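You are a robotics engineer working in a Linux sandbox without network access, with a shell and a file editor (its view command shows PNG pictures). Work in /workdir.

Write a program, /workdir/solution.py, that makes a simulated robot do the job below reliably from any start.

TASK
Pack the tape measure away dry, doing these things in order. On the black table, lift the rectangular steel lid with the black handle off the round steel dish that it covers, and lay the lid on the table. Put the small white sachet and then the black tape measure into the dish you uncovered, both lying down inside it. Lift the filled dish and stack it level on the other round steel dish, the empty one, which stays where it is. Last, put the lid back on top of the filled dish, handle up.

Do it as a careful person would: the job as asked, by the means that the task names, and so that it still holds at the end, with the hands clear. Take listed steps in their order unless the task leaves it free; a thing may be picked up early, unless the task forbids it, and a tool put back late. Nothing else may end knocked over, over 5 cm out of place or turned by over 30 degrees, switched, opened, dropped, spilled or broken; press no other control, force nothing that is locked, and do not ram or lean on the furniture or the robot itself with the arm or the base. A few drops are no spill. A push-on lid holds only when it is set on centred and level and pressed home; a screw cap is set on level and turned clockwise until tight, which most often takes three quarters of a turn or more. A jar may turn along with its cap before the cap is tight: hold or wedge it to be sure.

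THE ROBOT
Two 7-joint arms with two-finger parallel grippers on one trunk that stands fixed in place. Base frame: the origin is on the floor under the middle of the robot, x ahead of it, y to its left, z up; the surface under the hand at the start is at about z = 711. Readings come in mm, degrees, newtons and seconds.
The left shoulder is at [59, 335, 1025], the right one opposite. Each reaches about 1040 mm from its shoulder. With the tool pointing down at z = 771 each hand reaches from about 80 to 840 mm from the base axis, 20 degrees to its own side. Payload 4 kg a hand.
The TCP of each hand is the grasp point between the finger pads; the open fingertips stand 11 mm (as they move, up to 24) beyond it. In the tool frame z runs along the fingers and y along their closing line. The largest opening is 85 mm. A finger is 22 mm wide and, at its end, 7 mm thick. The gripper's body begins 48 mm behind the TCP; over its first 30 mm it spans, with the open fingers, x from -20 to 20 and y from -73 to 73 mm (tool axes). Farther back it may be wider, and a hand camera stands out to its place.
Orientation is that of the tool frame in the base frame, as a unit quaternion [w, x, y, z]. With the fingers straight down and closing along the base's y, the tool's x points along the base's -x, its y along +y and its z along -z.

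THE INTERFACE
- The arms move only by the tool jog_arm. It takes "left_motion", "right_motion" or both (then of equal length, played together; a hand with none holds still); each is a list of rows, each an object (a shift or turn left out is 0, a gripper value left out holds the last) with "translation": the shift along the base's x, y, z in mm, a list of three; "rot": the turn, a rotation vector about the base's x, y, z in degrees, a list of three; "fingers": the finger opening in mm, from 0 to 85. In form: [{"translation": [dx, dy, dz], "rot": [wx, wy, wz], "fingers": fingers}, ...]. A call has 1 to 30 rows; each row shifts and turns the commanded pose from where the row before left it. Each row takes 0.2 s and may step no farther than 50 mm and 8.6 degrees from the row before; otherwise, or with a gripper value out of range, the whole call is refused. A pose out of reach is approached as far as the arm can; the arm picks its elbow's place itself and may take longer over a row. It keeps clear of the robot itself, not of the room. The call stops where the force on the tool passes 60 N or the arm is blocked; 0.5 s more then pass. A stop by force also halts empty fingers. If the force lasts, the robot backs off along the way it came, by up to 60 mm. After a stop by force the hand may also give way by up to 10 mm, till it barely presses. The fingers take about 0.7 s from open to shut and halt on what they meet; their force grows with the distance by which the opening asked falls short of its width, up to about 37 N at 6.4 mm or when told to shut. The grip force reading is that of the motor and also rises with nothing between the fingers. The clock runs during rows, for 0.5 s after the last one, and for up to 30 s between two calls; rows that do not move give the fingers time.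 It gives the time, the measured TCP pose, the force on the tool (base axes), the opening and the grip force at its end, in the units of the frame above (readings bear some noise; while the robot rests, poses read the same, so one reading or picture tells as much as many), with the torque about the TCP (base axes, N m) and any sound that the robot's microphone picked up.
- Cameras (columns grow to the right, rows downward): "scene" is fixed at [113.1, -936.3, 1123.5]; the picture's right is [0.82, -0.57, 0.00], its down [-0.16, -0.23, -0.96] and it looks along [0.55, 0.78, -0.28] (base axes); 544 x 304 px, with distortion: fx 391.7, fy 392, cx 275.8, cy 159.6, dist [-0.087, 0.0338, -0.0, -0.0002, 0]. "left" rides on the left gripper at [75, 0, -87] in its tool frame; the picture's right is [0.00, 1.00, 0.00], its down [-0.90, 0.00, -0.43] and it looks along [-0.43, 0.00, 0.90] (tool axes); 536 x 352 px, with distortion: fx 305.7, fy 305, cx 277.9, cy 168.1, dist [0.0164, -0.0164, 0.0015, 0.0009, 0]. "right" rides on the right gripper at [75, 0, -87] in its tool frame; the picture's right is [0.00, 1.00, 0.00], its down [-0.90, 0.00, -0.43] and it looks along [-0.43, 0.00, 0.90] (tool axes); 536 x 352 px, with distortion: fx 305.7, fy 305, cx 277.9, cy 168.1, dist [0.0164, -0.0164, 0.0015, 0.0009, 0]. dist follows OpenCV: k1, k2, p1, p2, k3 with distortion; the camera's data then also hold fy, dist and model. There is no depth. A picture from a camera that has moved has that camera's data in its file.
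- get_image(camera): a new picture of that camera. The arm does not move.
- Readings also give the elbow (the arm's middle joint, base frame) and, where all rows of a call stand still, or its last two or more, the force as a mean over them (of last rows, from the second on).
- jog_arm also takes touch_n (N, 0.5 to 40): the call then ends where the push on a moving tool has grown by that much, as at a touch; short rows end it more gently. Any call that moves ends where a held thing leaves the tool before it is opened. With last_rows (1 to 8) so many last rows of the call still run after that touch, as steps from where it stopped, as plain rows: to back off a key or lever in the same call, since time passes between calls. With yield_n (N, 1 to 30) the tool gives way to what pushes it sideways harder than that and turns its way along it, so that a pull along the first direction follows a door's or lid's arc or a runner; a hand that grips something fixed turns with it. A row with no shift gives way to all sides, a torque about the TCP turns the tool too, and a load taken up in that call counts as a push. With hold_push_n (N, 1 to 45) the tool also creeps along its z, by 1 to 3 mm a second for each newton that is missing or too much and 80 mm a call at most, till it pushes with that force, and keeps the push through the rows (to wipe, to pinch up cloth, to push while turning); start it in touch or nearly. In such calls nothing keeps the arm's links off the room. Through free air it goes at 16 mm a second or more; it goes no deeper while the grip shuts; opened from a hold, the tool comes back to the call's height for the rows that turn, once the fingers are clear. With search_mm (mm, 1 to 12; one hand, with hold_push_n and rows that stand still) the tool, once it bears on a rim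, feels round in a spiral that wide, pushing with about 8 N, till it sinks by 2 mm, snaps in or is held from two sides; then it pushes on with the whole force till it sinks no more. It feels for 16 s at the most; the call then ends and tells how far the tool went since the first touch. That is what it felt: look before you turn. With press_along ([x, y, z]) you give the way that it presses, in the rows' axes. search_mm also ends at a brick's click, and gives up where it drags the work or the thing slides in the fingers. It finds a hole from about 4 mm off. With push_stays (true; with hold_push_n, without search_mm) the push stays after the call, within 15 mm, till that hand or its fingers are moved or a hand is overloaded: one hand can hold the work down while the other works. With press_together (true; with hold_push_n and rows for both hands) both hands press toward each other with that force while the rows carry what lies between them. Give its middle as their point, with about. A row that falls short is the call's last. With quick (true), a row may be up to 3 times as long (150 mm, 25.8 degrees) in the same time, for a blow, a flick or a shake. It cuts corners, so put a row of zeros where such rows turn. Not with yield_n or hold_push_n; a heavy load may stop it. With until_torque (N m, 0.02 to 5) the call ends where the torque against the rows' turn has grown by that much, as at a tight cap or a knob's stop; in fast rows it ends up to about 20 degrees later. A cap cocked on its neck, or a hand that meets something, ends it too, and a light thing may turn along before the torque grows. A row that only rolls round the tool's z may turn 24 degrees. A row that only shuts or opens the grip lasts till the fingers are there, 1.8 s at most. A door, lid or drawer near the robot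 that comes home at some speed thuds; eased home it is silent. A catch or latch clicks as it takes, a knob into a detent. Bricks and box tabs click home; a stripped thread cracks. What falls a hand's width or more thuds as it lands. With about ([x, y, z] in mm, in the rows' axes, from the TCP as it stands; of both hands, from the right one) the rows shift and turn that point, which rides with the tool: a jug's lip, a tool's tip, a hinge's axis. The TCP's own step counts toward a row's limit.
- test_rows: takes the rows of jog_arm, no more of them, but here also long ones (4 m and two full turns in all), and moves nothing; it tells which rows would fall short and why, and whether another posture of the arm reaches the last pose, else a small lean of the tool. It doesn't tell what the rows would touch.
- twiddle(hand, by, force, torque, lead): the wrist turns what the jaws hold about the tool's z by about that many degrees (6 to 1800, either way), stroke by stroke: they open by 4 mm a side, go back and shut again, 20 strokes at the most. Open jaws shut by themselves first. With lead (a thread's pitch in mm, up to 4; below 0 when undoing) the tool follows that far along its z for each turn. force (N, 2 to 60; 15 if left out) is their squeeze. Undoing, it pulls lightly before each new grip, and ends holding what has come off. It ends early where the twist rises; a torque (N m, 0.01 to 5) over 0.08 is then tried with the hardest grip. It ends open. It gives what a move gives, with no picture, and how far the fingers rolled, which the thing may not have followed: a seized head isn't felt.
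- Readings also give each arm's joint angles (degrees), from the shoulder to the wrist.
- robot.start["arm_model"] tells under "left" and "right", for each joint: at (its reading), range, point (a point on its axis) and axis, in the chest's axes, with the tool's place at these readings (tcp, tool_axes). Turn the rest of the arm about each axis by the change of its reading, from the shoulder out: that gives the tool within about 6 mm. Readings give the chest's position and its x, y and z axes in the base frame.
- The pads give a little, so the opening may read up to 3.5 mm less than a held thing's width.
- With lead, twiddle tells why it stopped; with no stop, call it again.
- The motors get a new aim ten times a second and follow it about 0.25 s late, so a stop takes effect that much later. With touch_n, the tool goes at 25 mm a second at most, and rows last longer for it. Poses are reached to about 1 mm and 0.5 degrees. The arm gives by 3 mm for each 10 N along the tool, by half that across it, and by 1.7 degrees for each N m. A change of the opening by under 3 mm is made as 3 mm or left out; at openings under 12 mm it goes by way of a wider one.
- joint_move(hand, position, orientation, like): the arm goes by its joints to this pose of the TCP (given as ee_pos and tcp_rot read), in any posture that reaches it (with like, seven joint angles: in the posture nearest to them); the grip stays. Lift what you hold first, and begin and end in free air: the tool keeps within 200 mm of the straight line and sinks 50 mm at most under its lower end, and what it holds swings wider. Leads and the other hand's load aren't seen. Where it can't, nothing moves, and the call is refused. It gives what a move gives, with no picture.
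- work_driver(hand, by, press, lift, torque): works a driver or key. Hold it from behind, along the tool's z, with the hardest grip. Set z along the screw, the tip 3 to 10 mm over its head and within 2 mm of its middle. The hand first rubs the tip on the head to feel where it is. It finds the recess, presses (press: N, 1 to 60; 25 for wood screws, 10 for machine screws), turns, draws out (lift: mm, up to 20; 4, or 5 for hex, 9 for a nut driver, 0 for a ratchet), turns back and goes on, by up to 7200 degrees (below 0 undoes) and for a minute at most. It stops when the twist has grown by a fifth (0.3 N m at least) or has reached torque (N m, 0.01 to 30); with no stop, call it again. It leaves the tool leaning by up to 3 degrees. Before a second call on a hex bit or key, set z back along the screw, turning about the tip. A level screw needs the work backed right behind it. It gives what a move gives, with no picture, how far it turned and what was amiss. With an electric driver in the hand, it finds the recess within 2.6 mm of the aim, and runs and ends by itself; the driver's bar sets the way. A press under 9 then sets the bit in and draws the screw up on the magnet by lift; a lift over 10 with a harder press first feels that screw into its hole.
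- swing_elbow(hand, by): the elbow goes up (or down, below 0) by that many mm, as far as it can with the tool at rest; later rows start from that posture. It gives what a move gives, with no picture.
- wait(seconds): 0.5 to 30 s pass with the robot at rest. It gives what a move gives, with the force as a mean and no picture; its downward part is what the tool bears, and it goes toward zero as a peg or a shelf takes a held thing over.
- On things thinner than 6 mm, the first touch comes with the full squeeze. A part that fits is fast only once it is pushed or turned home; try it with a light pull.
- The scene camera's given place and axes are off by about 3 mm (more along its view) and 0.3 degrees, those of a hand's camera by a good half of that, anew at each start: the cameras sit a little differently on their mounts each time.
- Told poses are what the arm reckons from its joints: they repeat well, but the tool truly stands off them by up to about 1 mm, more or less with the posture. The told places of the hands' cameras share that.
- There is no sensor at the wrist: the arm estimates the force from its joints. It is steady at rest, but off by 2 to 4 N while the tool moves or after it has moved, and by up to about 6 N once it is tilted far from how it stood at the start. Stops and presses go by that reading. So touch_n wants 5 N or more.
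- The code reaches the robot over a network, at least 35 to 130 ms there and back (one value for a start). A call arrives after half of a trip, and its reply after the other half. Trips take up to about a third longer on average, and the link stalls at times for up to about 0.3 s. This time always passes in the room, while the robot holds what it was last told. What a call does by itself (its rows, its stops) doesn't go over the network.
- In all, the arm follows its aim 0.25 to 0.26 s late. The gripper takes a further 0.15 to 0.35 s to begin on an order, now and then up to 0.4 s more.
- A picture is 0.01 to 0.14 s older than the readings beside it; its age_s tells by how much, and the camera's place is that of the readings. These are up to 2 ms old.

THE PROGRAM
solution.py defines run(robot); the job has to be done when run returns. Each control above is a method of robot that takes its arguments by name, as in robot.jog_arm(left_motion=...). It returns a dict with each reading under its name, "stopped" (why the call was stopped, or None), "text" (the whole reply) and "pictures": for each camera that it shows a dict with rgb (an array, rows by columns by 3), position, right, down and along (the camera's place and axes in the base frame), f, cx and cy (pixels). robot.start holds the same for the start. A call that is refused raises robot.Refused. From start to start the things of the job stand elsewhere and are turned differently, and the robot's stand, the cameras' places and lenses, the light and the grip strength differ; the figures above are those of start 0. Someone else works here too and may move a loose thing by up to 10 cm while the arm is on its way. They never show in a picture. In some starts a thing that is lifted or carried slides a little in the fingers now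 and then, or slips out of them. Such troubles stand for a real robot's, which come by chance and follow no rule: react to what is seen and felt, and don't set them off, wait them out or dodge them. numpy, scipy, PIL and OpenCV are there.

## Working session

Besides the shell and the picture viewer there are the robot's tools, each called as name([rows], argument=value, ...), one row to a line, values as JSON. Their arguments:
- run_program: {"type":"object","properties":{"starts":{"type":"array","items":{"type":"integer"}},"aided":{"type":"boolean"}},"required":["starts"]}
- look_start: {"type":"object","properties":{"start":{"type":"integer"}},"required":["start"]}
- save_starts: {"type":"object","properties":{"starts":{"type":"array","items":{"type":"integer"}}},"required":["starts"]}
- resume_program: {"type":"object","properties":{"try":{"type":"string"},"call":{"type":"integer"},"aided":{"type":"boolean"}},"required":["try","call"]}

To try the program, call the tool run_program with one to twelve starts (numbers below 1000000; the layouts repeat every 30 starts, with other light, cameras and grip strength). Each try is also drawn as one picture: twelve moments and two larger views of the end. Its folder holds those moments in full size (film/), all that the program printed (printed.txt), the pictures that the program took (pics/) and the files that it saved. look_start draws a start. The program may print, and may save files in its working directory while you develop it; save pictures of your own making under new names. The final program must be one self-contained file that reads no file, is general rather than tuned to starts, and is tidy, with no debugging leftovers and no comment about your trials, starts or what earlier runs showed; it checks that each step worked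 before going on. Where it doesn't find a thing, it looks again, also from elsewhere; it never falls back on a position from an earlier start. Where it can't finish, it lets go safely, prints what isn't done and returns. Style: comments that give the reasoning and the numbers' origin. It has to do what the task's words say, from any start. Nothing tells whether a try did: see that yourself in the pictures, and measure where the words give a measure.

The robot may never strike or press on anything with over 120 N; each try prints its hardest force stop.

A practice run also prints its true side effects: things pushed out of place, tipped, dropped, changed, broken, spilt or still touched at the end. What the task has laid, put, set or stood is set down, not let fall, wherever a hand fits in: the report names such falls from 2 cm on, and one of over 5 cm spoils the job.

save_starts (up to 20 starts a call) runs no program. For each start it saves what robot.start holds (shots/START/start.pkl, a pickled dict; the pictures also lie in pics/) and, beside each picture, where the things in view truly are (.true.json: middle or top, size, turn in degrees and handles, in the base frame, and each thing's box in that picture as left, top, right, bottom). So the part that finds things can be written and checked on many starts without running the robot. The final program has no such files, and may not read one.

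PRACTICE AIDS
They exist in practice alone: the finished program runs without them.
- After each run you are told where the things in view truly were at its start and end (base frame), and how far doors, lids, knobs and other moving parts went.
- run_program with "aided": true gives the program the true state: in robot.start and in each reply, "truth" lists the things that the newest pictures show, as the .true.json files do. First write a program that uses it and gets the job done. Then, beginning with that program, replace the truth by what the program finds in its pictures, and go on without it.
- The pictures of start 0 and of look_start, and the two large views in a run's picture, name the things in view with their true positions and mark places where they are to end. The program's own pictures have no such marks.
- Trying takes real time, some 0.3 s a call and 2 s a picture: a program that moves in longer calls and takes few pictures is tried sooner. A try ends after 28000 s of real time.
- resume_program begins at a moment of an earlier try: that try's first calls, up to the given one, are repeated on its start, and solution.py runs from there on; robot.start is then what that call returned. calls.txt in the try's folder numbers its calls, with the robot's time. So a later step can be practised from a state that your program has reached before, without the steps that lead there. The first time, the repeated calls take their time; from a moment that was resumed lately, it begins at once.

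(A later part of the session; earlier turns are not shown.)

```bash
cd /workdir && f(){ sed -E 's/\[ +/[/g; s/ +/ /g; s/\. / /g' | cut -c1-170; }; grep -B5 -A4 'swing round' runs/024_start169/log.txt | f; echo; grep -B12 -A8 'did not arrive' runs/024_start174/log.txt | f; echo; grep -H BAD runs/024_*/log.txt | grep -v NOTF | cut -c10- | f; grep -c press_level runs/024_*/log.txt | tr '\n' ' '
```

```text
#35 t225 review/seek:dish/look_near l [620 317 897 -45 5 -0.] w84.8
 loc dish ok [619.9 314.2 728.7] y20 lean[1.1 4.8] s0.86 err[0.7 -1.2 -0.4] dyaw0 ttilt5 moved5 0.4s
 loc tape ok [632.9 295.2 742.7] y205 lean[0 0.] s0.93 err[1.9 -2.8 1.2] dyaw-1 ttilt5 moved4 0.6s
 loc sachet ok [608.3 347.9 742.7] y207 lean[0 0.] s0.62 err[-0.7 0.9 -2.3] dyaw0 ttilt5 moved1 0.3s
 STOP joint_move it found no way there; nothing moved
 TROUBLE the right arm did not swing round: it found no way there; nothing moved
#36 t232 review/seek:dish/look_near l [604 371 876 -75 25 -0.] w84.8
 loc dish ok [619.9 315 729.6] y20 lean[1.7 4.2] s0.94 err[0.4 -0.6 0.6] dyaw0 ttilt5 moved1 0.4s
#37 t243 press_level l [524 371 863 60 -0 -22.] w0.0
 loc dish ok [619.3 315.3 729.1] y20 lean[1.6 4.5] s0.82 err[-0.1 -0.2 0.1] dyaw0 ttilt5 moved1 0.4s

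 loc dish ok [812 30 711.] y-1 lean[0 0.] s0.79 err[-0 3 0.] dyaw-0 ttilt0 moved1 0.2s
 loc tape ok [833.8 12.6 725 ] y299 lean[0 0.] s0.89 err[1.8 1.6 -0.5] dyaw1 ttilt0 moved31 0.5s
 loc sachet ok [774.5 20.5 725 ] y107 lean[0 0.] s0.74 err[-1.5 1.5 0 ] dyaw0 ttilt0 moved9 0.3s
#33 t254 stack/review/seek:spare/look_near r [433 -174 859 75 25 0.] w85.1
 loc spare ok [449.6 -116 711 ] y0 lean[0 0.] s0.85 err[1.6 3 0 ] dyaw0 ttilt0 moved0 0.3s
 plan dish r c5.0 pick[787 -38 751 -20 -0 22.] place[451 -188 765 1 -0 22.] goal[450 -116 725 20 0.] 0.0s
#34 t264 stack/transfer:dish/reach_for r [778 -65 821 -20 -0 22.] w20.1
 loc dish ok [816.7 26.9 711 ] y-1 lean[0 0.] s0.84 err[4.7 -0.1 0 ] dyaw0 ttilt0 moved6 0.3s
 feel() -> None at [792 -41 750.4] F[-1.4 -0.4 -0.4] w20.1
#35 t269 stack/transfer:dish/pick r [792 -41 750 -20 0 22.] w20.1
 near dish s0.78 err[4.7 -0.1 0 ] dyaw0 ttilt0
 grip 0 -> 3.6 g35
 TROUBLE the right hand did not arrive: out of reach
 feel(12.0,) -> 11.1 at [792.6 -39.9 749.6] F[-1.3 -1.1 -1.3] w3.3
#36 t286 review/seek:dish/look_near r [758 28 858 -0 25 0.] w85.1
 loc dish ok [825.7 29.9 711 ] y-1 lean[0 0.] s0.82 err[4.7 1.9 0 ] dyaw0 ttilt0 moved8 0.3s
 loc tape ok [847.7 10 725 ] y291 lean[0 0.] s0.91 err[6.7 1 -0.5] dyaw1 ttilt0 moved2 0.5s
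 loc sachet ok [791.6 26.9 725 ] y98 lean[0 0.] s0.71 err[5.6 0.9 0 ] dyaw1 ttilt0 moved7 0.3s
#37 t291 stack/review/seek:spare/look_near r [391 -101 859 -15 25 -0.] w85.1
 loc spare ok [453.1 -117.8 711 ] y0 lean[0 0.] s0.75 err[5.1 1.2 0 ] dyaw0 ttilt0 moved4 0.3s
 plan dish r c5.5 pick[779 -25 751 -40 -0 22.] place[454 -190 765 1 -0 22.] goal[453 -118 725 40 0.] 0.0s

start168/log.txt: held SLID tilt6 s0.52/t2 s0.65/t6 err[-6.1 13 -33.5] dyaw0 ttilt1 BAD g30
start172/log.txt: near sachet s0.16 err[-28.3 43.3 0 ] dyaw0 ttilt0 BAD
start174/log.txt: loc tape [0, 1, 2, 3, 4, 5] ok [917.3 180.2 711 ] y282 lean[0 0.] s0.81 err[7.3 4.2 -0.5] dyaw1 ttilt0 BAD 9.8s
start174/log.txt: near lid s0.05 err[-39.5 38.9 0 ] dyaw0 ttilt0 BAD
runs/024_start165/log.txt:0 runs/024_start167/log.txt:0 runs/024_start168/log.txt:0 runs/024_start169/log.txt:1 runs/024_start170/log.txt:0 runs/024_start172/log.txt:1 runs/024_start173/log.txt:0 runs/024_start174/log.txt:0 runs/024_start176/log.txt:0 runs/024_start179/log.txt:0 
```

```bash
cd /workdir && ls && ls src dev && wc -l src/* && cat dev/build.sh && cat src/10_head.py src/20*.py
```

```text
dev
pics
runs
shots
solution.py
src
start0
dev:
build.sh
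camu.py
hook.py
lay.py
lg.sh
lib.py
mont.py
mot0.py
o1.txt
o2.txt
plantest.py
replay.py
sh.py
sheet.py
sheet0.png
sheet12.png
sheet16.png
sheet20.png
sheet24.png
sheet28.png
sheet4.png
sheet8.png
sheetA.png
sheetB.png
src_v1
src_v2
src_v3
sub.py
t1.py
t10.py
t11.py
t12.py
t13.py
t14.py
t15.py
t16.py
t17.py
t18.py
t2.py
t3.py
t4.py
t5.py
t6.py
t7.py
t8.py
t9.py
table.py
tum.py
v.png
v1.png
v2.png

src:
10_head.py
20_vision.py
30_arm.py
40_plan.py
50_sight.py
60_job.py
  138 src/10_head.py
  360 src/20_vision.py
  258 src/30_arm.py
  280 src/40_plan.py
  289 src/50_sight.py
  343 src/60_job.py
 1668 total
#!/bin/bash
# build.sh -> final file ; build.sh dev [FAULT] [RUN PIC [doubtful,..]] -> with logging, faults, resume state
cd /workdir
python3 - "$@" <<'P'
import sys,glob,pickle,zlib,base64
a=sys.argv[1:]
src='\n\n\n'.join(open(f).read().strip('\n') for f in sorted(glob.glob('src/[1-9]*.py')))+'\n'
out=src
if a:
    res='None'
    if len(a)>2:
        exec(open('dev/lib.py').read())
        log=load(a[2]); pic=int(a[3]); V=[mkview(l) for l in log[:6]]
        room=free_table(V,[Thing(*v) for v in log[6]['known'].values()])[1]
        st=dict(known=log[pic]['known'],room=room.astype(np.float16),doubtful=a[4].split(',') if len(a)>4 else [],arm_model=pickle.load(open('shots/0/start.pkl','rb'))['arm_model'])
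        res=repr(base64.b64encode(zlib.compress(pickle.dumps(st))))
        print('resume at call',[l.split()[0] for l in open(f'runs/{a[2]}/calls.txt') if 'get_image' in l][pic],log[pic]['name'])
    out+=open('dev/hook.py').read().replace('%SUBST%','False').replace('%FAULT%',a[1] if len(a)>1 else '0').replace('%RESUME%',res)
open('solution.py','w').write(out); compile(out,'solution.py','exec'); print(len(out.split('\n')),'lines')
P
"""Pack the tape measure away dry.

The lid goes from its dish to a free patch of the table, the sachet and the tape measure go into
the dish, the dish is nested in the spare one, and the lid goes back on top. Things are found by
fitting their outlines to the hand cameras' pictures; each is looked at again just before it is
gripped and after it is let go, and a step that did not come off is done again.

Units: mm, degrees, N; base frame. A tool pose is [x, y, z, heading, pitch, roll]. With all three
angles 0 the fingers point down and the camera stands out toward +x. The heading turns that about
the vertical, the pitch swings the fingertips toward the camera's side, and the roll swings them
along their closing line.
"""
import copy
from contextlib import contextmanager, suppress
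from dataclasses import dataclass, field, replace
from functools import partial

import cv2
import numpy as np
from scipy.spatial.transform import Rotation

# Sizes of the things, measured in the hand cameras' pictures and by touch.
TABLE = 711.0                   # the table's top
LID_SIZE = (182.0, 147.0)       # the handle runs along the long side
LID_EDGE = 6.0                  # the plate's outline over the lid's foot
LID_PLATE = 10.0                # the plate's top, with a margin
LID_BAR = 34.0                  # axis of the handle's bar over the lid's foot
BAR_WIDTH = 8.0
BAR_HALF = 37.0                 # from the lid's middle to the handle's posts
RIM_R, RIM_Z = 75.0, 42.0       # outer radius and height of a dish's rim
FLOOR_R, FLOOR_Z = 62.5, 14.0   # a dish stands on a foot, so its floor is raised
WALL_LEAN = 22.0                # flare of the wall between floor and rim
SACHET_SIZE = (32.0, 40.0, 4.0)
TAPE_SIZE = (56.0, 54.0, 33.0)  # along the belt clip, across it, height with the clip
HEIGHTS = {"lid": LID_BAR + BAR_WIDTH / 2, "dish": RIM_Z, "sachet": SACHET_SIZE[2], "tape": TAPE_SIZE[2]}

UP = np.array([0.0, 0.0, 1.0])


class Trouble(Exception):
    """A step did not go as planned; it may be tried again after a new look."""


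def wrap(angle, period=360.0):
    return (angle + period / 2) % period - period / 2


def heading_vector(angle):
    a = np.radians(angle)
    return np.stack([np.cos(a), np.sin(a), np.zeros_like(a)], -1)


def spin(points, angle):
    """Points turned about the z axis; `angle` broadcasts against their leading axes."""
    points = np.asarray(points, float)
    c, s = np.cos(np.radians(angle)), np.sin(np.radians(angle))
    x, y, z = points[..., 0], points[..., 1], points[..., 2]
    return np.stack(np.broadcast_arrays(c * x - s * y, s * x + c * y, z), -1)


def grid(*axes):
    """All combinations of the given values, one to a row."""
    return np.stack(np.meshgrid(*axes, indexing="ij"), -1).reshape(-1, len(axes)).astype(float)


def yaw_and_lean(axes):
    """One or many rotation matrices as a turn about the vertical followed by a lean."""
    lean = np.cross(UP, axes[..., 2])
    size = np.linalg.norm(lean, axis=-1, keepdims=True)
    lean *= np.arctan2(size, axes[..., 2:, 2]) / (size + 1e-9)
    ahead = Rotation.from_rotvec(-lean).apply(axes[..., 0])
    return np.degrees(np.arctan2(ahead[..., 1], ahead[..., 0])), np.degrees(lean[..., :2])


@dataclass
class Thing:
    """Where a thing is: the middle of its foot, its turn, and its lean as a rotation vector; how
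    well that fitted; and the name of its look, for a kind that has more than one."""
    kind: str
    at: np.ndarray
    yaw: float = 0.0
    lean: np.ndarray = field(default_factory=lambda: np.zeros(2))
    score: float = 0.0
    look: str = ""

    @property
    def shape(self):
        return SHAPES[self.look or self.kind]

    @property
    def axes(self):
        return (Rotation.from_rotvec([*self.lean, 0], degrees=True)
                * Rotation.from_euler("z", self.yaw, degrees=True)).as_matrix()

    @property
    def tilt(self):
        return float(np.hypot(*self.lean))

    @property
    def level(self):
        return replace(self, lean=np.zeros(2))

    @property
    def grounded(self):
        """As if it stood on the table right below."""
        return replace(self.level, at=np.array([*self.at[:2], TABLE]))

    def to_base(self, points):
        return np.asarray(points, float) @ self.axes.T + self.at

    def to_local(self, points):
        return (np.asarray(points, float) - self.at) @ self.axes

    def following(self, origin, new_origin, turn):
        """The thing after a rigid move that takes one point to another and turns about it."""
        yaw, lean = yaw_and_lean(turn @ self.axes)
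        return replace(self, at=new_origin + turn @ (self.at - origin),
                       yaw=self.yaw + wrap(yaw - self.yaw), lean=lean)

    def apart(self, other):
        return float(np.hypot(*(self.at - other.at)[:2]))

    def spans(self, points):
        """Whether the points lie within its outline, seen from above."""
        share = self.to_local(points)[..., :2] / np.abs(outline(self.kind)).max(0)[:2]
        return np.linalg.norm(share, 2 if self.kind == "dish" else np.inf, axis=-1) < 1


def outline(kind):
    """Points round a thing's foot, in its own frame."""
    if kind == "dish":
        return RIM_R * heading_vector(np.arange(0, 360, 15))
    size = {"lid": LID_SIZE, "sachet": SACHET_SIZE, "tape": TAPE_SIZE}[kind]
    points = grid(np.linspace(-1, 1, 5), np.linspace(-1, 1, 5), [0])
    points = points[np.abs(points).max(1) == 1] * [size[0] / 2, size[1] / 2, 0]
    return np.vstack([points, [31, -33, 0]]) if kind == "tape" else points      # its hook


# ---------------------------------------------------------------------------------------------
# Seeing
# ---------------------------------------------------------------------------------------------

def fingertip(opening):
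    """How far the fingertips stand beyond the TCP. They swing on an arc: 11 mm open, 24 shut."""
    swing = np.arcsin(opening / 114.3 - 0.087)
    return 11.0 + 53.8 * (np.cos(swing) - np.cos(np.radians(41.0)))


def edge_fields(gray, blur):
    """Four channels: the direction of the brightness gradient, and that direction with its angle
    doubled, which is the same for both sides of a thin line. Their length is near 1 on any clear
    edge and near 0 on the table's mottle, so the light and the contrast hardly matter."""
    level = cv2.GaussianBlur(np.log(gray + 20.0), (0, 0), blur)
    gx, gy = (cv2.Sobel(level, cv2.CV_32F, *d, scale=1 / 8) for d in ((1, 0), (0, 1)))
    size = np.sqrt(gx * gx + gy * gy + 0.03 ** 2)
    gx, gy = gx / size, gy / size
    return np.dstack([gx, gy, cv2.GaussianBlur(np.dstack([gx * gx - gy * gy, 2 * gx * gy]), (0, 0), 1.0)])


def sample(image, pixels):
    """Bilinear look-up at an array of (column, row) with two leading axes; 0 outside."""
    pixels = np.clip(pixels, -1e4, 1e4).astype(np.float32)
    return cv2.remap(image, pixels[..., 0], pixels[..., 1], cv2.INTER_LINEAR)


class View:
    """A hand camera's picture, with the hand's own fingers masked out."""

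    def __init__(self, picture, tcp, axes, opening):
        self.picture = picture
        self.position = np.asarray(picture["position"], float)
        self.frame = np.array([picture["right"], picture["down"], picture["along"]], float)
        self.rgb = np.asarray(picture["rgb"], np.float32)
        self.gray = self.rgb.mean(2)
        self.clear = np.zeros(self.gray.shape, np.float32)
        self.clear[2:-14, 2:-2] = 1     # the gripper's body shows in the lowest rows
        half, tip = opening / 2, fingertip(opening)
        # Corners of the gripper's parts in the tool frame, read off pictures at several openings.
        pad = grid([-12.5, 11.5], [half - 1.2, half + 8.5], [tip + 1, tip - 39])
        finger = np.vstack([grid([-8, 8], [half + 5, half + 13.5], [tip - 14]),
                            grid([-12, 11], [half - 1, half + 16], [tip - 44, tip - 75])])
        link = np.vstack([grid([-10, 11], [half + 5, half + 30], [tip - 42]),
                          grid([-10, 11], [half + 5, half + 62], [tip - 76])])
        body = np.vstack([grid([-20, 0], [half + 5], [tip - 44]), grid([-20, 0], [0], [-45]),
                          grid([-20, 0], [0, half + 5], [-60])])
        for part in (pad, finger, link, body):
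            for side in (1, -1):
                corners = self.project((part * [1, side, 1]) @ axes.T + tcp)
                cv2.fillConvexPoly(self.clear, cv2.convexHull(corners.astype(np.int32)), 0)
        self.sharp, self.softened = edge_fields(self.gray, 0.9), {}

    def edges(self, blur):
        """The edge channels, widened by about `blur` pixels and raised back to their height."""
        blur = round(2 * blur) / 2
        if blur not in self.softened:
            fields = self.sharp * self.clear[..., None]
            if blur:        # a sharp edge's own profile is about 1.4 pixels wide to each side
                fields = cv2.GaussianBlur(fields, (0, 0), blur) * np.float32(np.hypot(1, blur / 1.4))
            self.softened[blur] = fields * self.clear[..., None]
        return self.softened[blur]

    def without(self, things):
        """The same view with these things, and so what they hide, masked out as well."""
        view = copy.copy(self)
        view.clear, view.softened = self.clear.copy(), {}
        for thing in things:
            shell = np.vstack([outline(thing.kind), thing.shape.edges[:, :3]])
            corners = self.project(thing.to_base(shell + 3 * np.sign(shell) * [1, 1, 0]))
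            cv2.fillConvexPoly(view.clear, cv2.convexHull(corners.astype(np.int32)), 0)
        return view

    def for_black(self, clutter):
        """The view made fit for finding the tape's bare case: these points are masked out, and
        edges of tint count too, as the table is bluish and the case is not."""
        view = self.without([])
        for pixel in self.project(clutter).astype(int).tolist():
            cv2.circle(view.clear, pixel, 2, 0, -1)
        rgb = cv2.GaussianBlur(self.rgb, (0, 0), 1.5) + 5
        view.sharp = edge_fields((self.gray + 20) * (rgb[..., 2] / rgb[..., 0]) ** 2 - 20, 0.9)
        return view

    def project(self, points):
        """Pixels of points of the base frame, with the lens's distortion; far off if behind it."""
        p, c = (points - self.position) @ self.frame.T, self.picture
        depth = np.maximum(p[..., 2], 1.0)
        x, y = np.clip(p[..., 0] / depth, -1.5, 1.5), np.clip(p[..., 1] / depth, -1.5, 1.5)
        k1, k2, p1, p2, k3 = c.get("dist", np.zeros(5))
        r2 = x * x + y * y
        bend = np.maximum(1 + r2 * (k1 + r2 * (k2 + r2 * k3)), 0.75)
        u = x * bend + 2 * p1 * x * y + p2 * (r2 + 2 * x * x)
        v = y * bend + p1 * (r2 + 2 * y * y) + 2 * p2 * x * y
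        return np.stack([c["f"] * u + c["cx"], c.get("fy", c["f"]) * v + c["cy"]], -1)

    def flat(self, image, chart, z):
        """The image as it would lie on the level plane at height z, and where that is seen."""
        pixels = self.project(chart.points(z))
        shrink = chart.cell * self.picture["f"] / max(self.position[2] - z, 1.0)
        if shrink > 1.3:
            image = cv2.GaussianBlur(image, (0, 0), 0.35 * shrink)
        seen = (sample(self.clear, pixels) > 0.99).astype(np.uint8)
        return sample(image, pixels), cv2.erode(seen, np.ones((5, 5), np.uint8)).astype(np.float32)


@dataclass
class Chart:
    """A raster over the table: columns run along x, rows along y."""
    low: np.ndarray
    high: np.ndarray
    cell: float

    def points(self, z):
        x, y = np.meshgrid(*(np.arange(self.low[i], self.high[i], self.cell) for i in (0, 1)))
        return np.stack([x, y, np.full_like(x, z)], -1)

    def cells(self, points):
        return (points[..., :2] - self.low) / self.cell


WORK_AREA = (np.array([230.0, -400.0]), np.array([1130.0, 520.0]))     # what the survey shows


def stroke(path, z, spacing, weight, sign):
    """Edge points along a path that runs anticlockwise round a shape: rows of x, y, z, the outward
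    normal, and the weights for an edge that is brighter inside (`sign` 1, darker -1) or any (0)."""
    path = np.asarray(path, float)
    along = np.concatenate([[0], np.cumsum(np.linalg.norm(np.diff(path, axis=0), axis=1))])
    count = max(int(along[-1] / spacing), 1)
    at = (np.arange(count) + 0.5) * along[-1] / count
    before, after = (np.stack([np.interp(at + d, along, path[:, i]) for i in (0, 1)], -1)
                     for d in (-0.5, 0.5))
    tangent = (after - before) / np.linalg.norm(after - before, axis=1, keepdims=True)
    weights = np.array([sign, 1 - abs(sign)]) * weight / count
    return np.column_stack([(before + after) / 2, np.full(count, z), tangent[:, 1], -tangent[:, 0],
                            np.tile(weights, (count, 1))])


def arc(radius, start=0.0, end=360.0, centre=(0.0, 0.0)):
    return centre + radius * heading_vector(np.linspace(start, end, 73))[:, :2]


def rounded_box(length, width, radius, centre=(0.0, 0.0)):
    inner = np.array([length, width]) / 2 - radius
    path = np.vstack([arc(radius, 90 * i, 90 * i + 90, inner * corner + centre)
                      for i, corner in enumerate(([1, 1], [-1, 1], [-1, -1], [1, -1]))])
    return np.vstack([path, path[:1]])


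def dark_line(half_length, y, half_width, z, spacing, weight):
    """Both edges of a dark line that runs along x."""
    return np.vstack([stroke([[-side * half_length, y - side * half_width],
                              [side * half_length, y - side * half_width]], z, spacing, weight / 2, -1)
                      for side in (1, -1)])


def sachet_edges(printed, sign):
    """The outline, and with the weight `printed` the four lines of text."""
    return np.vstack([stroke(rounded_box(31, 38.5, 1), 2, 2, 1 - printed, sign)]
                     + [dark_line(11, y, 1.7, 3, 2.5, printed / 4) for y in (-11.4, -3.5, 3.5, 11.4)])


def case_corners(roll=None):
    """Corners of the tape's case: lying on its clip, or standing on its rim, rolled by `roll`."""
    face = np.vstack([arc(26)[:37:3], [[-26, -23], [-23, -26], [23, -26], [26, -23]]])
    if roll is None:
        return np.vstack([np.column_stack([face, np.full(len(face), z)]) for z in (6, 32)])
    x, z, _ = spin(face[:, [0, 1, 1]], roll).T
    return np.vstack([np.column_stack([x, np.full_like(x, y), z - z.min() + 2]) for y in (-13, 13)])


@dataclass
class Shape:
    """A thing's edges, or the corners of one that only shows as a silhouette; the turn after which
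    they repeat and the step in which to try turns; how far the true edges may stray; the share of
    them that has to be in view; and the score that a true find reaches, 1 being a clear edge."""
    edges: np.ndarray
    period: float
    yaw_step: float
    play: float
    in_view: float
    enough: float


SHAPES = {
    # The bright plate and the dark bar over it.
    "lid": Shape(np.vstack([stroke(rounded_box(*LID_SIZE, 19), LID_EDGE, 5, 0.8, 1),
                            dark_line(33, 0, BAR_WIDTH / 2, LID_BAR, 5, 0.2)]), 180, 3, 0.4, 0.5, 0.65),
    # The rim and the crease round the floor; both mirror the room, so their contrast varies.
    "dish": Shape(np.vstack([stroke(arc(RIM_R - 0.5), RIM_Z, 5, 0.4, 0),
                             stroke(arc(RIM_R), RIM_Z, 5, 0.3, 1),
                             stroke(arc(FLOOR_R - 0.5), FLOOR_Z, 5, 0.3, 0)]), 1, 1, 0.4, 0.35, 0.45),
    "sachet": Shape(sachet_edges(0.25, 1), 180, 7.5, 0.8, 0.6, 0.52),
    # On steel the sachet may look darker than its ground, or brighter, or just the same.
    "sachet on steel": Shape(sachet_edges(0.5, 0), 180, 7.5, 0.7, 0.6, 0.44),
    # The bright belt clip, its dark slot, and the faint outline of the black case.
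    "tape": Shape(np.vstack([stroke(rounded_box(43, 17.5, 1, (0, -2)), 32, 2, 0.5, 1),
                             dark_line(10.5, -2, 2.8, 30, 2, 0.15),
                             stroke(np.vstack([[[27, -22]], arc(27, 0, 180, (0, -2)), [[-27, -24]]]),
                                    23, 3, 0.25, 0),
                             stroke([[-23, -27], [23, -27]], 26, 3, 0.1, 0)]), 360, 7.5, 0.4, 0.7, 0.66),
}
# A tape that has fallen may lie on its clip, or stand on its front, its side or its round back.
TUMBLED = {"upturned": None, "standing 1": 0, "standing 2": 90, "standing 3": 180}
SHAPES.update({look: Shape(case_corners(roll), 360, 20, 0.8, 0.65, 0.44) for look, roll in TUMBLED.items()})


def edge_weights(normal, signed, either):
    """What to multiply the four edge channels by, for edges with these unit normals in a raster."""
    nx, ny = normal[..., 0], normal[..., 1]
    return np.stack([-signed * nx, -signed * ny,
                     either * (nx * nx - ny * ny), either * 2 * nx * ny], -1)


def search(kind, look, view, z, low, high, count=3):
    """The best few places and turns for a level thing with its foot at z, within a box. The view
    is laid flat at the height of each edge, and the shape is slid over the result."""
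    shape = SHAPES[look]
    reach = np.linalg.norm(shape.edges[:, :2], axis=1).max() + 4
    chart = Chart(low - reach, high + reach, 2.0 if reach > 60 else 1.25)
    heights = np.round(shape.edges[:, 2] / 8)
    layers = []
    for height in np.unique(heights):
        edges = shape.edges[heights == height]
        gray, clear = view.flat(view.gray, chart, z + edges[:, 2].mean())
        layers.append((edges, edge_fields(gray, 1.0) * clear[..., None]))
    rim = int(reach / chart.cell)
    rows, columns = np.array(clear.shape) - 2 * rim
    best, turn = np.full((rows, columns), -1, np.float32), np.zeros((rows, columns))
    for yaw in np.arange(0, shape.period, shape.yaw_step):
        score = np.zeros((rows, columns), np.float32)
        for edges, fields in layers:
            offsets = rim + np.round(spin(edges[:, :3], yaw)[:, :2] / chart.cell).astype(int)
            weights = edge_weights(spin(edges[:, [3, 4, 4]], yaw), *edges[:, 5:].T)
            for channel in np.flatnonzero(np.abs(weights).sum(0)):
                kernel = np.zeros((2 * rim + 1, 2 * rim + 1), np.float32)
                np.add.at(kernel, (offsets[:, 1], offsets[:, 0]), weights[:, channel])
                score += cv2.matchTemplate(fields[..., channel], kernel, cv2.TM_CCORR)
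        turn[score > best] = yaw
        best = np.maximum(best, score)
    found, places = [], chart.points(z)[rim:, rim:]
    for _ in range(count):
        row, column = np.unravel_index(np.argmax(best), best.shape)
        found.append(Thing(kind, places[row, column].copy(), turn[row, column], look=look))
        cv2.circle(best, (int(column), int(row)), int(12 / chart.cell), -1, -1)
    return found


def search_tumbled(look, views, z, low, high, count=2):
    """The same for the tape's silhouette, which changes with the place and so is tried at each."""
    shape, found = SHAPES[look], []
    spots = grid(*(np.arange(low[i], high[i], 7.0) for i in (0, 1)), [z])
    spots = spots[sum(sample(view.clear, view.project(spots[None] + 25 * UP))[0] for view in views) > 1.5]
    for yaw in np.arange(0, shape.period, shape.yaw_step) if len(spots) else []:
        score = match(shape, views, np.column_stack([spots, np.tile([yaw, 0, 0], (len(spots), 1))]), 2.5)
        found.append(Thing("tape", spots[np.argmax(score)], yaw, score=score.max(), look=look))
    return sorted(found, key=lambda thing: -thing.score)[:count]


def silhouette(pixels):
    """Points along the hull of each set of pixels, the hull's direction there, and their weights:
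    the outline of a dark thing is not always darker inside, as its bevel may glint."""
    ways = heading_vector(np.arange(0, -360, -15))[:, :2]
    corners = np.take_along_axis(pixels, np.argmax(pixels @ ways.T, 1)[..., None], 1)
    sides = np.tile(np.roll(corners, -1, 1) - corners, (1, 3, 1))
    share = np.linalg.norm(sides, axis=-1)
    share /= share.sum(1, keepdims=True) + 1e-9
    along = np.repeat([1 / 6, 3 / 6, 5 / 6], len(ways))[:, None]
    return np.tile(corners, (1, 3, 1)) + along * sides, sides, -0.3 * share, 0.7 * share


def match(shape, views, states, soft):
    """How well the shape fits the views in each state (x, y, z, yaw, lean about x, about y), its
    edges being allowed `soft` mm of play. What is hidden does not count against it, as long as
    enough of it is in view."""
    edges, total, seen = shape.edges, 0, 0
    axes = (Rotation.from_rotvec(np.pad(states[:, 4:], ((0, 0), (0, 1))), degrees=True)
            * Rotation.from_euler("z", states[:, 3:4], degrees=True)).as_matrix()
    points = edges[:, :3] @ np.swapaxes(axes, 1, 2) + states[:, None, :3]
    for view in views:
        pixels = view.project(points)
        if edges.shape[1] == 3:
            pixels, tangent, signed, either = silhouette(pixels)
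        else:
            onward = (edges[:, [4, 3, 3]] * [-1, 1, 0]) @ np.swapaxes(axes, 1, 2)
            tangent, (signed, either) = view.project(points + onward) - pixels, edges[:, 5:].T
        # Seen from above, with rows running downward, the outside lies to this side.
        normal = tangent[..., ::-1] * [-1, 1] / (np.linalg.norm(tangent, axis=-1, keepdims=True) + 1e-9)
        fields = view.edges(soft * view.picture["f"] / np.linalg.norm(states[0, :3] - view.position))
        fit = (sample(fields, pixels) * edge_weights(normal, signed, either)).sum(2)
        weight = np.abs(signed) + either
        total += np.minimum(fit, weight).sum(1)
        seen += (sample(view.clear, pixels) * weight).sum(1)
    return total / np.maximum(seen, shape.in_view * len(views))


def refine(thing, views, spread, pool=None):
    """The best fit near a guess, by random trials in a shrinking cloud of the given spread, against
    ever sharper edges. A slight pull toward the guess holds still what the pictures leave open."""
    rng, shape = np.random.default_rng(0), thing.shape
    guess, spread = np.array([*thing.at, thing.yaw, *thing.lean]), np.array(spread, float)
    spread[3] *= thing.kind != "dish"
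    if pool is None:
        pool = guess + spread * rng.standard_normal((1200 if spread[4] else 200, 6))
    pool = np.vstack([guess, pool])
    for shrink in (1.0, 0.7, 0.5, 0.35, 0.25, 0.18, 0.12, 0.08, 0.05, 0.0):
        score = match(shape, views, pool, shape.play + 1.6 * max(shrink - 0.12, 0))
        pull = 0.002 * np.minimum(((pool - guess) / np.maximum(spread, 1e-6)) ** 2, 4).sum(1)
        order = np.argsort(pull - score)[:16]
        state, best = pool[order[0]], score[order[0]]
        kin = pool[rng.choice(order, (3, 150 if spread[4] else 60))]
        pool = np.vstack([pool[order], kin[0] + 0.6 * (kin[1] - kin[2])
                          + 0.3 * shrink * spread * rng.standard_normal(kin[0].shape)])
    return replace(thing, at=state[:3], yaw=state[3], lean=state[4:], score=float(best))


def slides(thing, tcp, axes, count=2500):
    """States into which a held thing may have slid: out along the fingers by up to the length of
    the pads' hold, and turned about the fingertips, mostly by its weight's pull."""
    rng, tips = np.random.default_rng(0), tcp + 20 * axes[:, 2]
    spread = {"dish": [18, 8, 3], "lid": [12, 12, 2], "tape": [3, 15, 3]}[thing.kind]
    turns = Rotation.from_rotvec(spread * rng.standard_normal((count, 3)) @ axes.T, degrees=True)
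    shifts = rng.uniform([-5, 0, -2], [5, 0, 20], (count, 3)) @ axes.T
    yaw, lean = yaw_and_lean(turns.as_matrix() @ thing.axes)
    return np.column_stack([tips + turns.apply(thing.at - tips + shifts),
                            thing.yaw + wrap(yaw - thing.yaw), lean])


def paper_likeness(sachet, view):
    """0 to 1. Unlike labels, displays and glints, the sachet is colourless and dark all round."""
    face = sample(view.rgb, view.project(sachet.to_base(outline("sachet")[None] * 0.6)))[0]
    white = np.median(face) + 1
    pixels = view.project(sachet.to_base(np.stack([outline("sachet") * f for f in (1.45, 1.8)])))
    dark = sample(view.gray, pixels)[sample(view.clear, pixels) > 0.99] < 0.6 * white
    return (dark.sum() / max(dark.size, 1)) ** 2 * (np.median(np.ptp(face, axis=1)) < 0.3 * white)


def free_table(views, things):
    """A chart, and for each of its cells the distance to the nearest clutter or table edge; the
    given things move in the course of the job and are left out. Bare table is dark, colourless
    and without sharp edges in the views that show it."""
    chart = Chart(*WORK_AREA, 2.0)
    votes, seen = 0, 0
    for view in (view.without(things) for view in views):
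        rgb, clear = view.flat(view.rgb, chart, TABLE)
        gray, dark = rgb.mean(2), np.percentile(view.gray[view.clear > 0], 35)
        sharp = np.linalg.norm(edge_fields(gray, 1.0)[..., :2], axis=2) > 0.82
        coloured = np.ptp(cv2.GaussianBlur(rgb, (0, 0), 1.5), axis=2) > 0.3 * gray + 10
        marks = ((sharp | coloured | (gray > 2.4 * dark)) * clear).astype(np.uint8)
        _, labels, stats, _ = cv2.connectedComponentsWithStats(marks)
        speck = stats[:, 2:4].max(1) * chart.cell < 26      # dust and chips; the sachet is 32 mm
        # Widened, a low black thing's outline coincides in views from different sides.
        marks = cv2.dilate(marks * ~speck[labels], np.ones((3, 3), np.uint8))
        votes, seen = votes + marks * clear, seen + clear
    free = (votes < 0.4 * seen).astype(np.uint8)
    for thing in things:
        corners = chart.cells(thing.to_base(outline(thing.kind) + 9 * np.sign(outline(thing.kind))))
        cv2.fillConvexPoly(free, cv2.convexHull(corners.astype(np.int32)), 1)
    free = np.pad(free[1:-1, 1:-1], 1)
    return chart, cv2.distanceTransform(free, cv2.DIST_L2, 5) * chart.cell
```

```bash
cd /workdir && cat src/30_arm.py
```

```text
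# ---------------------------------------------------------------------------------------------
# The arms
# ---------------------------------------------------------------------------------------------

TOOL_DOWN = np.diag([1.0, -1.0, -1.0])
CAMERA_AT = np.array([75.0, 0.0, -87.0])        # in the tool frame, as the robot's data give it
CAMERA_ALONG = np.array([-0.43, 0.0, 0.903])
CAMERA_DOWN = np.array([-0.903, 0.0, -0.43])
OPEN = 85.0
CLEAR_Z = TABLE + 140       # an empty hand's TCP passes over all things of the job (up to 105 high)
SWING_Z = TABLE + 215       # a joint move may sink 50 mm and still clears the clutter (133 high)


def tool_axes(pose):
    """Rotation matrices of one or many tool poses."""
    angles = np.asarray(pose, float)[..., 3:6] * [1, -1, 1]
    flat = Rotation.from_euler("ZYX", angles.reshape(-1, 3), degrees=True).as_matrix()
    return (flat @ TOOL_DOWN).reshape(*angles.shape[:-1], 3, 3)


def tool_pose(at, axes, heading):
    """The pose with this rotation matrix whose heading is within half a turn of the given one."""
    turn, pitch, roll = Rotation.from_matrix(axes @ TOOL_DOWN).as_euler("ZYX", degrees=True)
    return np.array([*at, heading + wrap(turn - heading), -pitch, roll])


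def shifted(pose, by):
    pose = np.array(pose, float)
    pose[..., :3] += by
    return pose


def backed(pose, distance):
    """The pose drawn back along the fingers."""
    return shifted(pose, -distance * tool_axes(pose)[..., 2])


class Hand:
    """One arm. Postures are reckoned with the elbow straight up, which every transit restores."""

    def __init__(self, body, name):
        self.body, self.name = body, name
        self.side = 1 if name == "left" else -1
        start = body.robot.start
        model = start["arm_model"][name]
        joints = np.array(model["point"])
        self.shoulder = np.array([*joints[0, :2], joints[1, 2]]) + start["chest position"]
        self.upper = np.linalg.norm(joints[3] - joints[1])
        self.fore = np.linalg.norm(joints[5] - joints[3])
        self.length = np.linalg.norm(model["tcp"] - joints[5])
        self.rest = np.array([420.0, self.side * 400.0, 1010.0, -self.side * 70.0, 0.0, 0.0])
        self.asked = OPEN
        self.barred = []        # poses that the arm would not take, as those near its own trunk

    def read(self, key):
        return self.body.reading[f"{self.name}_{key}"]

    @property
    def opening(self):
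        return self.read("width")

    @property
    def pose(self):
        """The measured pose. Of the headings a full turn apart, it is the one that joint 7 tells."""
        w, x, y, z = self.read("tcp_rot")
        at = np.array(self.read("ee_pos"))
        wound = self.bearing(at) - self.side * self.read("joint angles")[6]
        return tool_pose(at, Rotation.from_quat([x, y, z, w]).as_matrix(), wound)

    def bearing(self, points):
        d = np.asarray(points)[..., :2] - self.shoulder[:2]
        return np.degrees(np.arctan2(d[..., 1], d[..., 0]))

    def unwound(self, poses):
        """The same poses with their headings within half a turn of the arm's direction."""
        poses = np.array(poses, float)
        bearing = self.bearing(poses)
        poses[..., 3] = bearing + wrap(poses[..., 3] - bearing)
        return poses

    def posture(self, poses):
        """Joint angles for these poses, and how far the wrist then is from the shoulder."""
        poses = np.asarray(poses, float)
        axes = tool_axes(poses)
        wrist = poses[..., :3] - self.length * axes[..., 2] - self.shoulder
        span = np.linalg.norm(wrist, axis=-1)
        a, b = self.upper, self.fore
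        c = np.clip(span, a - b + 1, a + b - 0.01)
        turn = np.arctan2(wrist[..., 1], wrist[..., 0])
        elbow = np.pi - np.arccos((a * a + b * b - c * c) / (2 * a * b))
        lift = np.arccos(wrist[..., 2] / span) - np.arccos((a * a + c * c - b * b) / (2 * a * c))
        forearm = Rotation.from_euler("ZY", np.stack([turn, lift + elbow], -1).reshape(-1, 2))
        m = np.swapaxes(forearm.as_matrix().reshape(axes.shape), -1, -2) @ axes
        joints = [-self.side * turn, lift, np.zeros_like(turn), elbow,
                  self.side * np.arctan2(m[..., 1, 2], m[..., 0, 2]),
                  np.arccos(np.clip(m[..., 2, 2], -1, 1)),
                  self.side * np.arctan2(-m[..., 2, 1], m[..., 2, 0])]
        return np.degrees(np.stack(joints, -1)), span

    def strain(self, poses):
        """0 for an easy pose, growing toward the joints' ends and the wrist's singular place
        (joint 6 at 0), infinite beyond. The margins leave room for the arm's own elbow drift."""
        q, span = self.posture(poses)
        full = self.upper + self.fore
        total = 0.0
        for value, easy, end in ((span, full - 30, full - 2.5), (q[..., 3], 128, 141),
                                 (q[..., 5], 35, 12), (q[..., 5], 100, 113),
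                                 (np.abs(q[..., 4]), 65, 110), (np.abs(q[..., 6]), 105, 160)):
            part = np.maximum((value - easy) / (end - easy), 0)
            total = total + np.where(part > 1, np.inf, part ** 2)
        for barred in self.barred:
            change = np.abs(poses - barred)
            total = total + 20 * ((change[..., :2].max(-1) < 50) & (change[..., 3:].max(-1) < 20))
        return total

    def path_strain(self, start, ends):
        """The worst strain on the straight ways from one pose to each of the others."""
        share = np.linspace(0, 1, 7)[:, None, None]
        return self.strain(start + share * (np.atleast_2d(ends) - start)).max(0)

    def rows(self, poses, step, turn):
        """jog_arm rows from the present pose through these, of at most `step` mm, `turn` degrees."""
        rows, here = [], self.pose
        for goal in poses:
            change = np.asarray(goal, float) - here
            count = max(np.linalg.norm(change[:3]) / step, np.abs(change[3:]).sum() / turn, 1)
            way = here + np.linspace(0, 1, int(np.ceil(count)) + 1)[:, None] * change
            axes = tool_axes(way)
            turns = Rotation.from_matrix(axes[1:] @ np.swapaxes(axes[:-1], 1, 2))
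            rows += [{"translation": t.tolist(), "rot": r.tolist()}
                     for t, r in zip(np.diff(way[:, :3], axis=0), turns.as_rotvec(degrees=True))]
            here = way[-1]
        return rows

    def jog(self, rows, **options):
        """Play the rows; returns why the robot stopped early, or None."""
        for i in range(0, len(rows), 30):
            stopped = self.body.call("jog_arm", **{f"{self.name}_motion": rows[i:i + 30]}, **options)
            if stopped:
                return stopped
        return None

    def off(self, pose):
        """Distance and angle between the hand and a pose."""
        here = self.pose
        turn = Rotation.from_matrix(tool_axes(pose) @ tool_axes(here).T)
        return np.linalg.norm(here[:3] - pose[:3]), np.degrees(turn.magnitude())

    def move(self, *poses, step=40.0, turn=8.0, opening=None, **options):
        """Go through the poses in straight lines; not arriving is a Trouble."""
        rows = self.rows(poses, step, turn)
        if opening is not None:
            rows[0]["fingers"] = float(opening)
        stopped = self.jog(rows, **options)
        if not stopped and self.off(poses[-1])[0] > 2:     # rows count from the aim, not the place
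            stopped = self.jog(self.rows(poses[-1:], step, turn), **options)
        distance, angle = self.off(poses[-1])
        if stopped or distance > 5 or angle > 3:
            self.barred.append(poses[-1])
            raise Trouble(f"the {self.name} hand did not arrive: {stopped or 'out of reach'}")

    def trim(self, pose):
        """Take out the millimetre or two by which a longer move misses."""
        distance, angle = self.off(pose)
        if distance > 0.9 or angle > 0.6:
            self.move(pose)

    def feel(self, pose, force=6.0):
        """Creep toward the pose until the hand or its load touches something. Returns how far
        short of the pose that was, or None without a touch. The force reading is off by up to
        4 N while moving, so a touch is at least 6 N, and it counts once it repeats."""
        last = np.inf
        while self.jog(self.rows([pose], 4.0, 2.0), touch_n=force):
            short = self.off(pose)[0]
            if last - short < 4:
                return short
            last = short
        if self.off(pose)[0] > 5:
            raise Trouble(f"the {self.name} hand cannot reach so far")
        return None

    def grip(self, opening):
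        self.asked = opening
        self.jog([{"fingers": float(opening)}])

    def view(self):
        picture = self.body.robot.get_image(camera=self.name)["pictures"][self.name]
        return View(picture, self.pose[:3], tool_axes(self.pose), self.opening)

    def follows(self, *poses):
        """Whether the robot's own solver gets through these poses from its present posture."""
        rows = self.rows(poses, 150.0, 25.0)[:30]
        reply = self.body.robot.test_rows(**{f"{self.name}_motion": rows})
        return "fall short" not in reply["text"]

    def raised(self, pose, height):
        """The pose lifted to at least that height, and drawn in as far as the reach then needs."""
        pose = shifted(pose, max(height - pose[2], 0) * UP)
        inward = -heading_vector(self.bearing(pose))
        while self.posture(pose)[1] > self.upper + self.fore - 8:
            pose = shifted(pose, 8 * inward)
        return pose

    def swing_to(self, pose):
        """A joint move to the pose that ends with the elbow up."""
        x, y, z, w = Rotation.from_matrix(tool_axes(pose)).as_quat().tolist()
        stopped = self.body.call("joint_move", hand=self.name, position=pose[:3].tolist(),
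                                 orientation=[w, x, y, z], like=self.posture(pose)[0].tolist())
        if stopped:
            self.barred.append(pose)
            raise Trouble(f"the {self.name} arm did not swing round: {stopped}")

    def travel(self, pose, opening=OPEN):
        """Bring the empty hand to a pose, passing over everything on the table."""
        pose, here = self.unwound(pose), self.pose
        drift = np.abs(self.posture(here)[0] - self.read("joint angles"))[[2, 4, 6]].max()
        way = [self.raised(here, CLEAR_Z), self.raised(pose, CLEAR_Z), pose]
        if (drift < 25 and np.abs(pose - here)[3] < 60
                and np.isfinite(self.path_strain(way[0], way[1])[0]) and self.follows(*way)):
            self.move(*way[:1])
            self.move(*way[1:], opening=opening)
            return
        if here[2] < SWING_Z - 5:
            self.jog(self.rows([way[0], self.raised(here, SWING_Z)], 40.0, 8.0))
            if self.pose[2] < CLEAR_Z:
                raise Trouble(f"the {self.name} hand cannot rise")
        self.swing_to(self.raised(pose, SWING_Z))
        self.move(*way[1:], opening=opening)

    def park(self):
        if self.off(self.rest)[0] > 20:
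            self.travel(self.rest)

    def go(self, pose, opening=OPEN):
        """Only one hand is over the table at a time."""
        self.body.other(self).park()
        self.travel(pose, opening)


class Body:
    """The robot with its latest readings."""

    def __init__(self, robot):
        self.robot, self.reading = robot, robot.start
        self.hands = [Hand(self, "left"), Hand(self, "right")]

    def other(self, hand):
        return self.hands[hand is self.hands[0]]

    def call(self, control, **arguments):
        """Returns why the call was stopped or refused, or None."""
        try:
            self.reading = getattr(self.robot, control)(**arguments)
        except self.robot.Refused as refusal:
            return str(refusal)
        return self.reading["stopped"]
```

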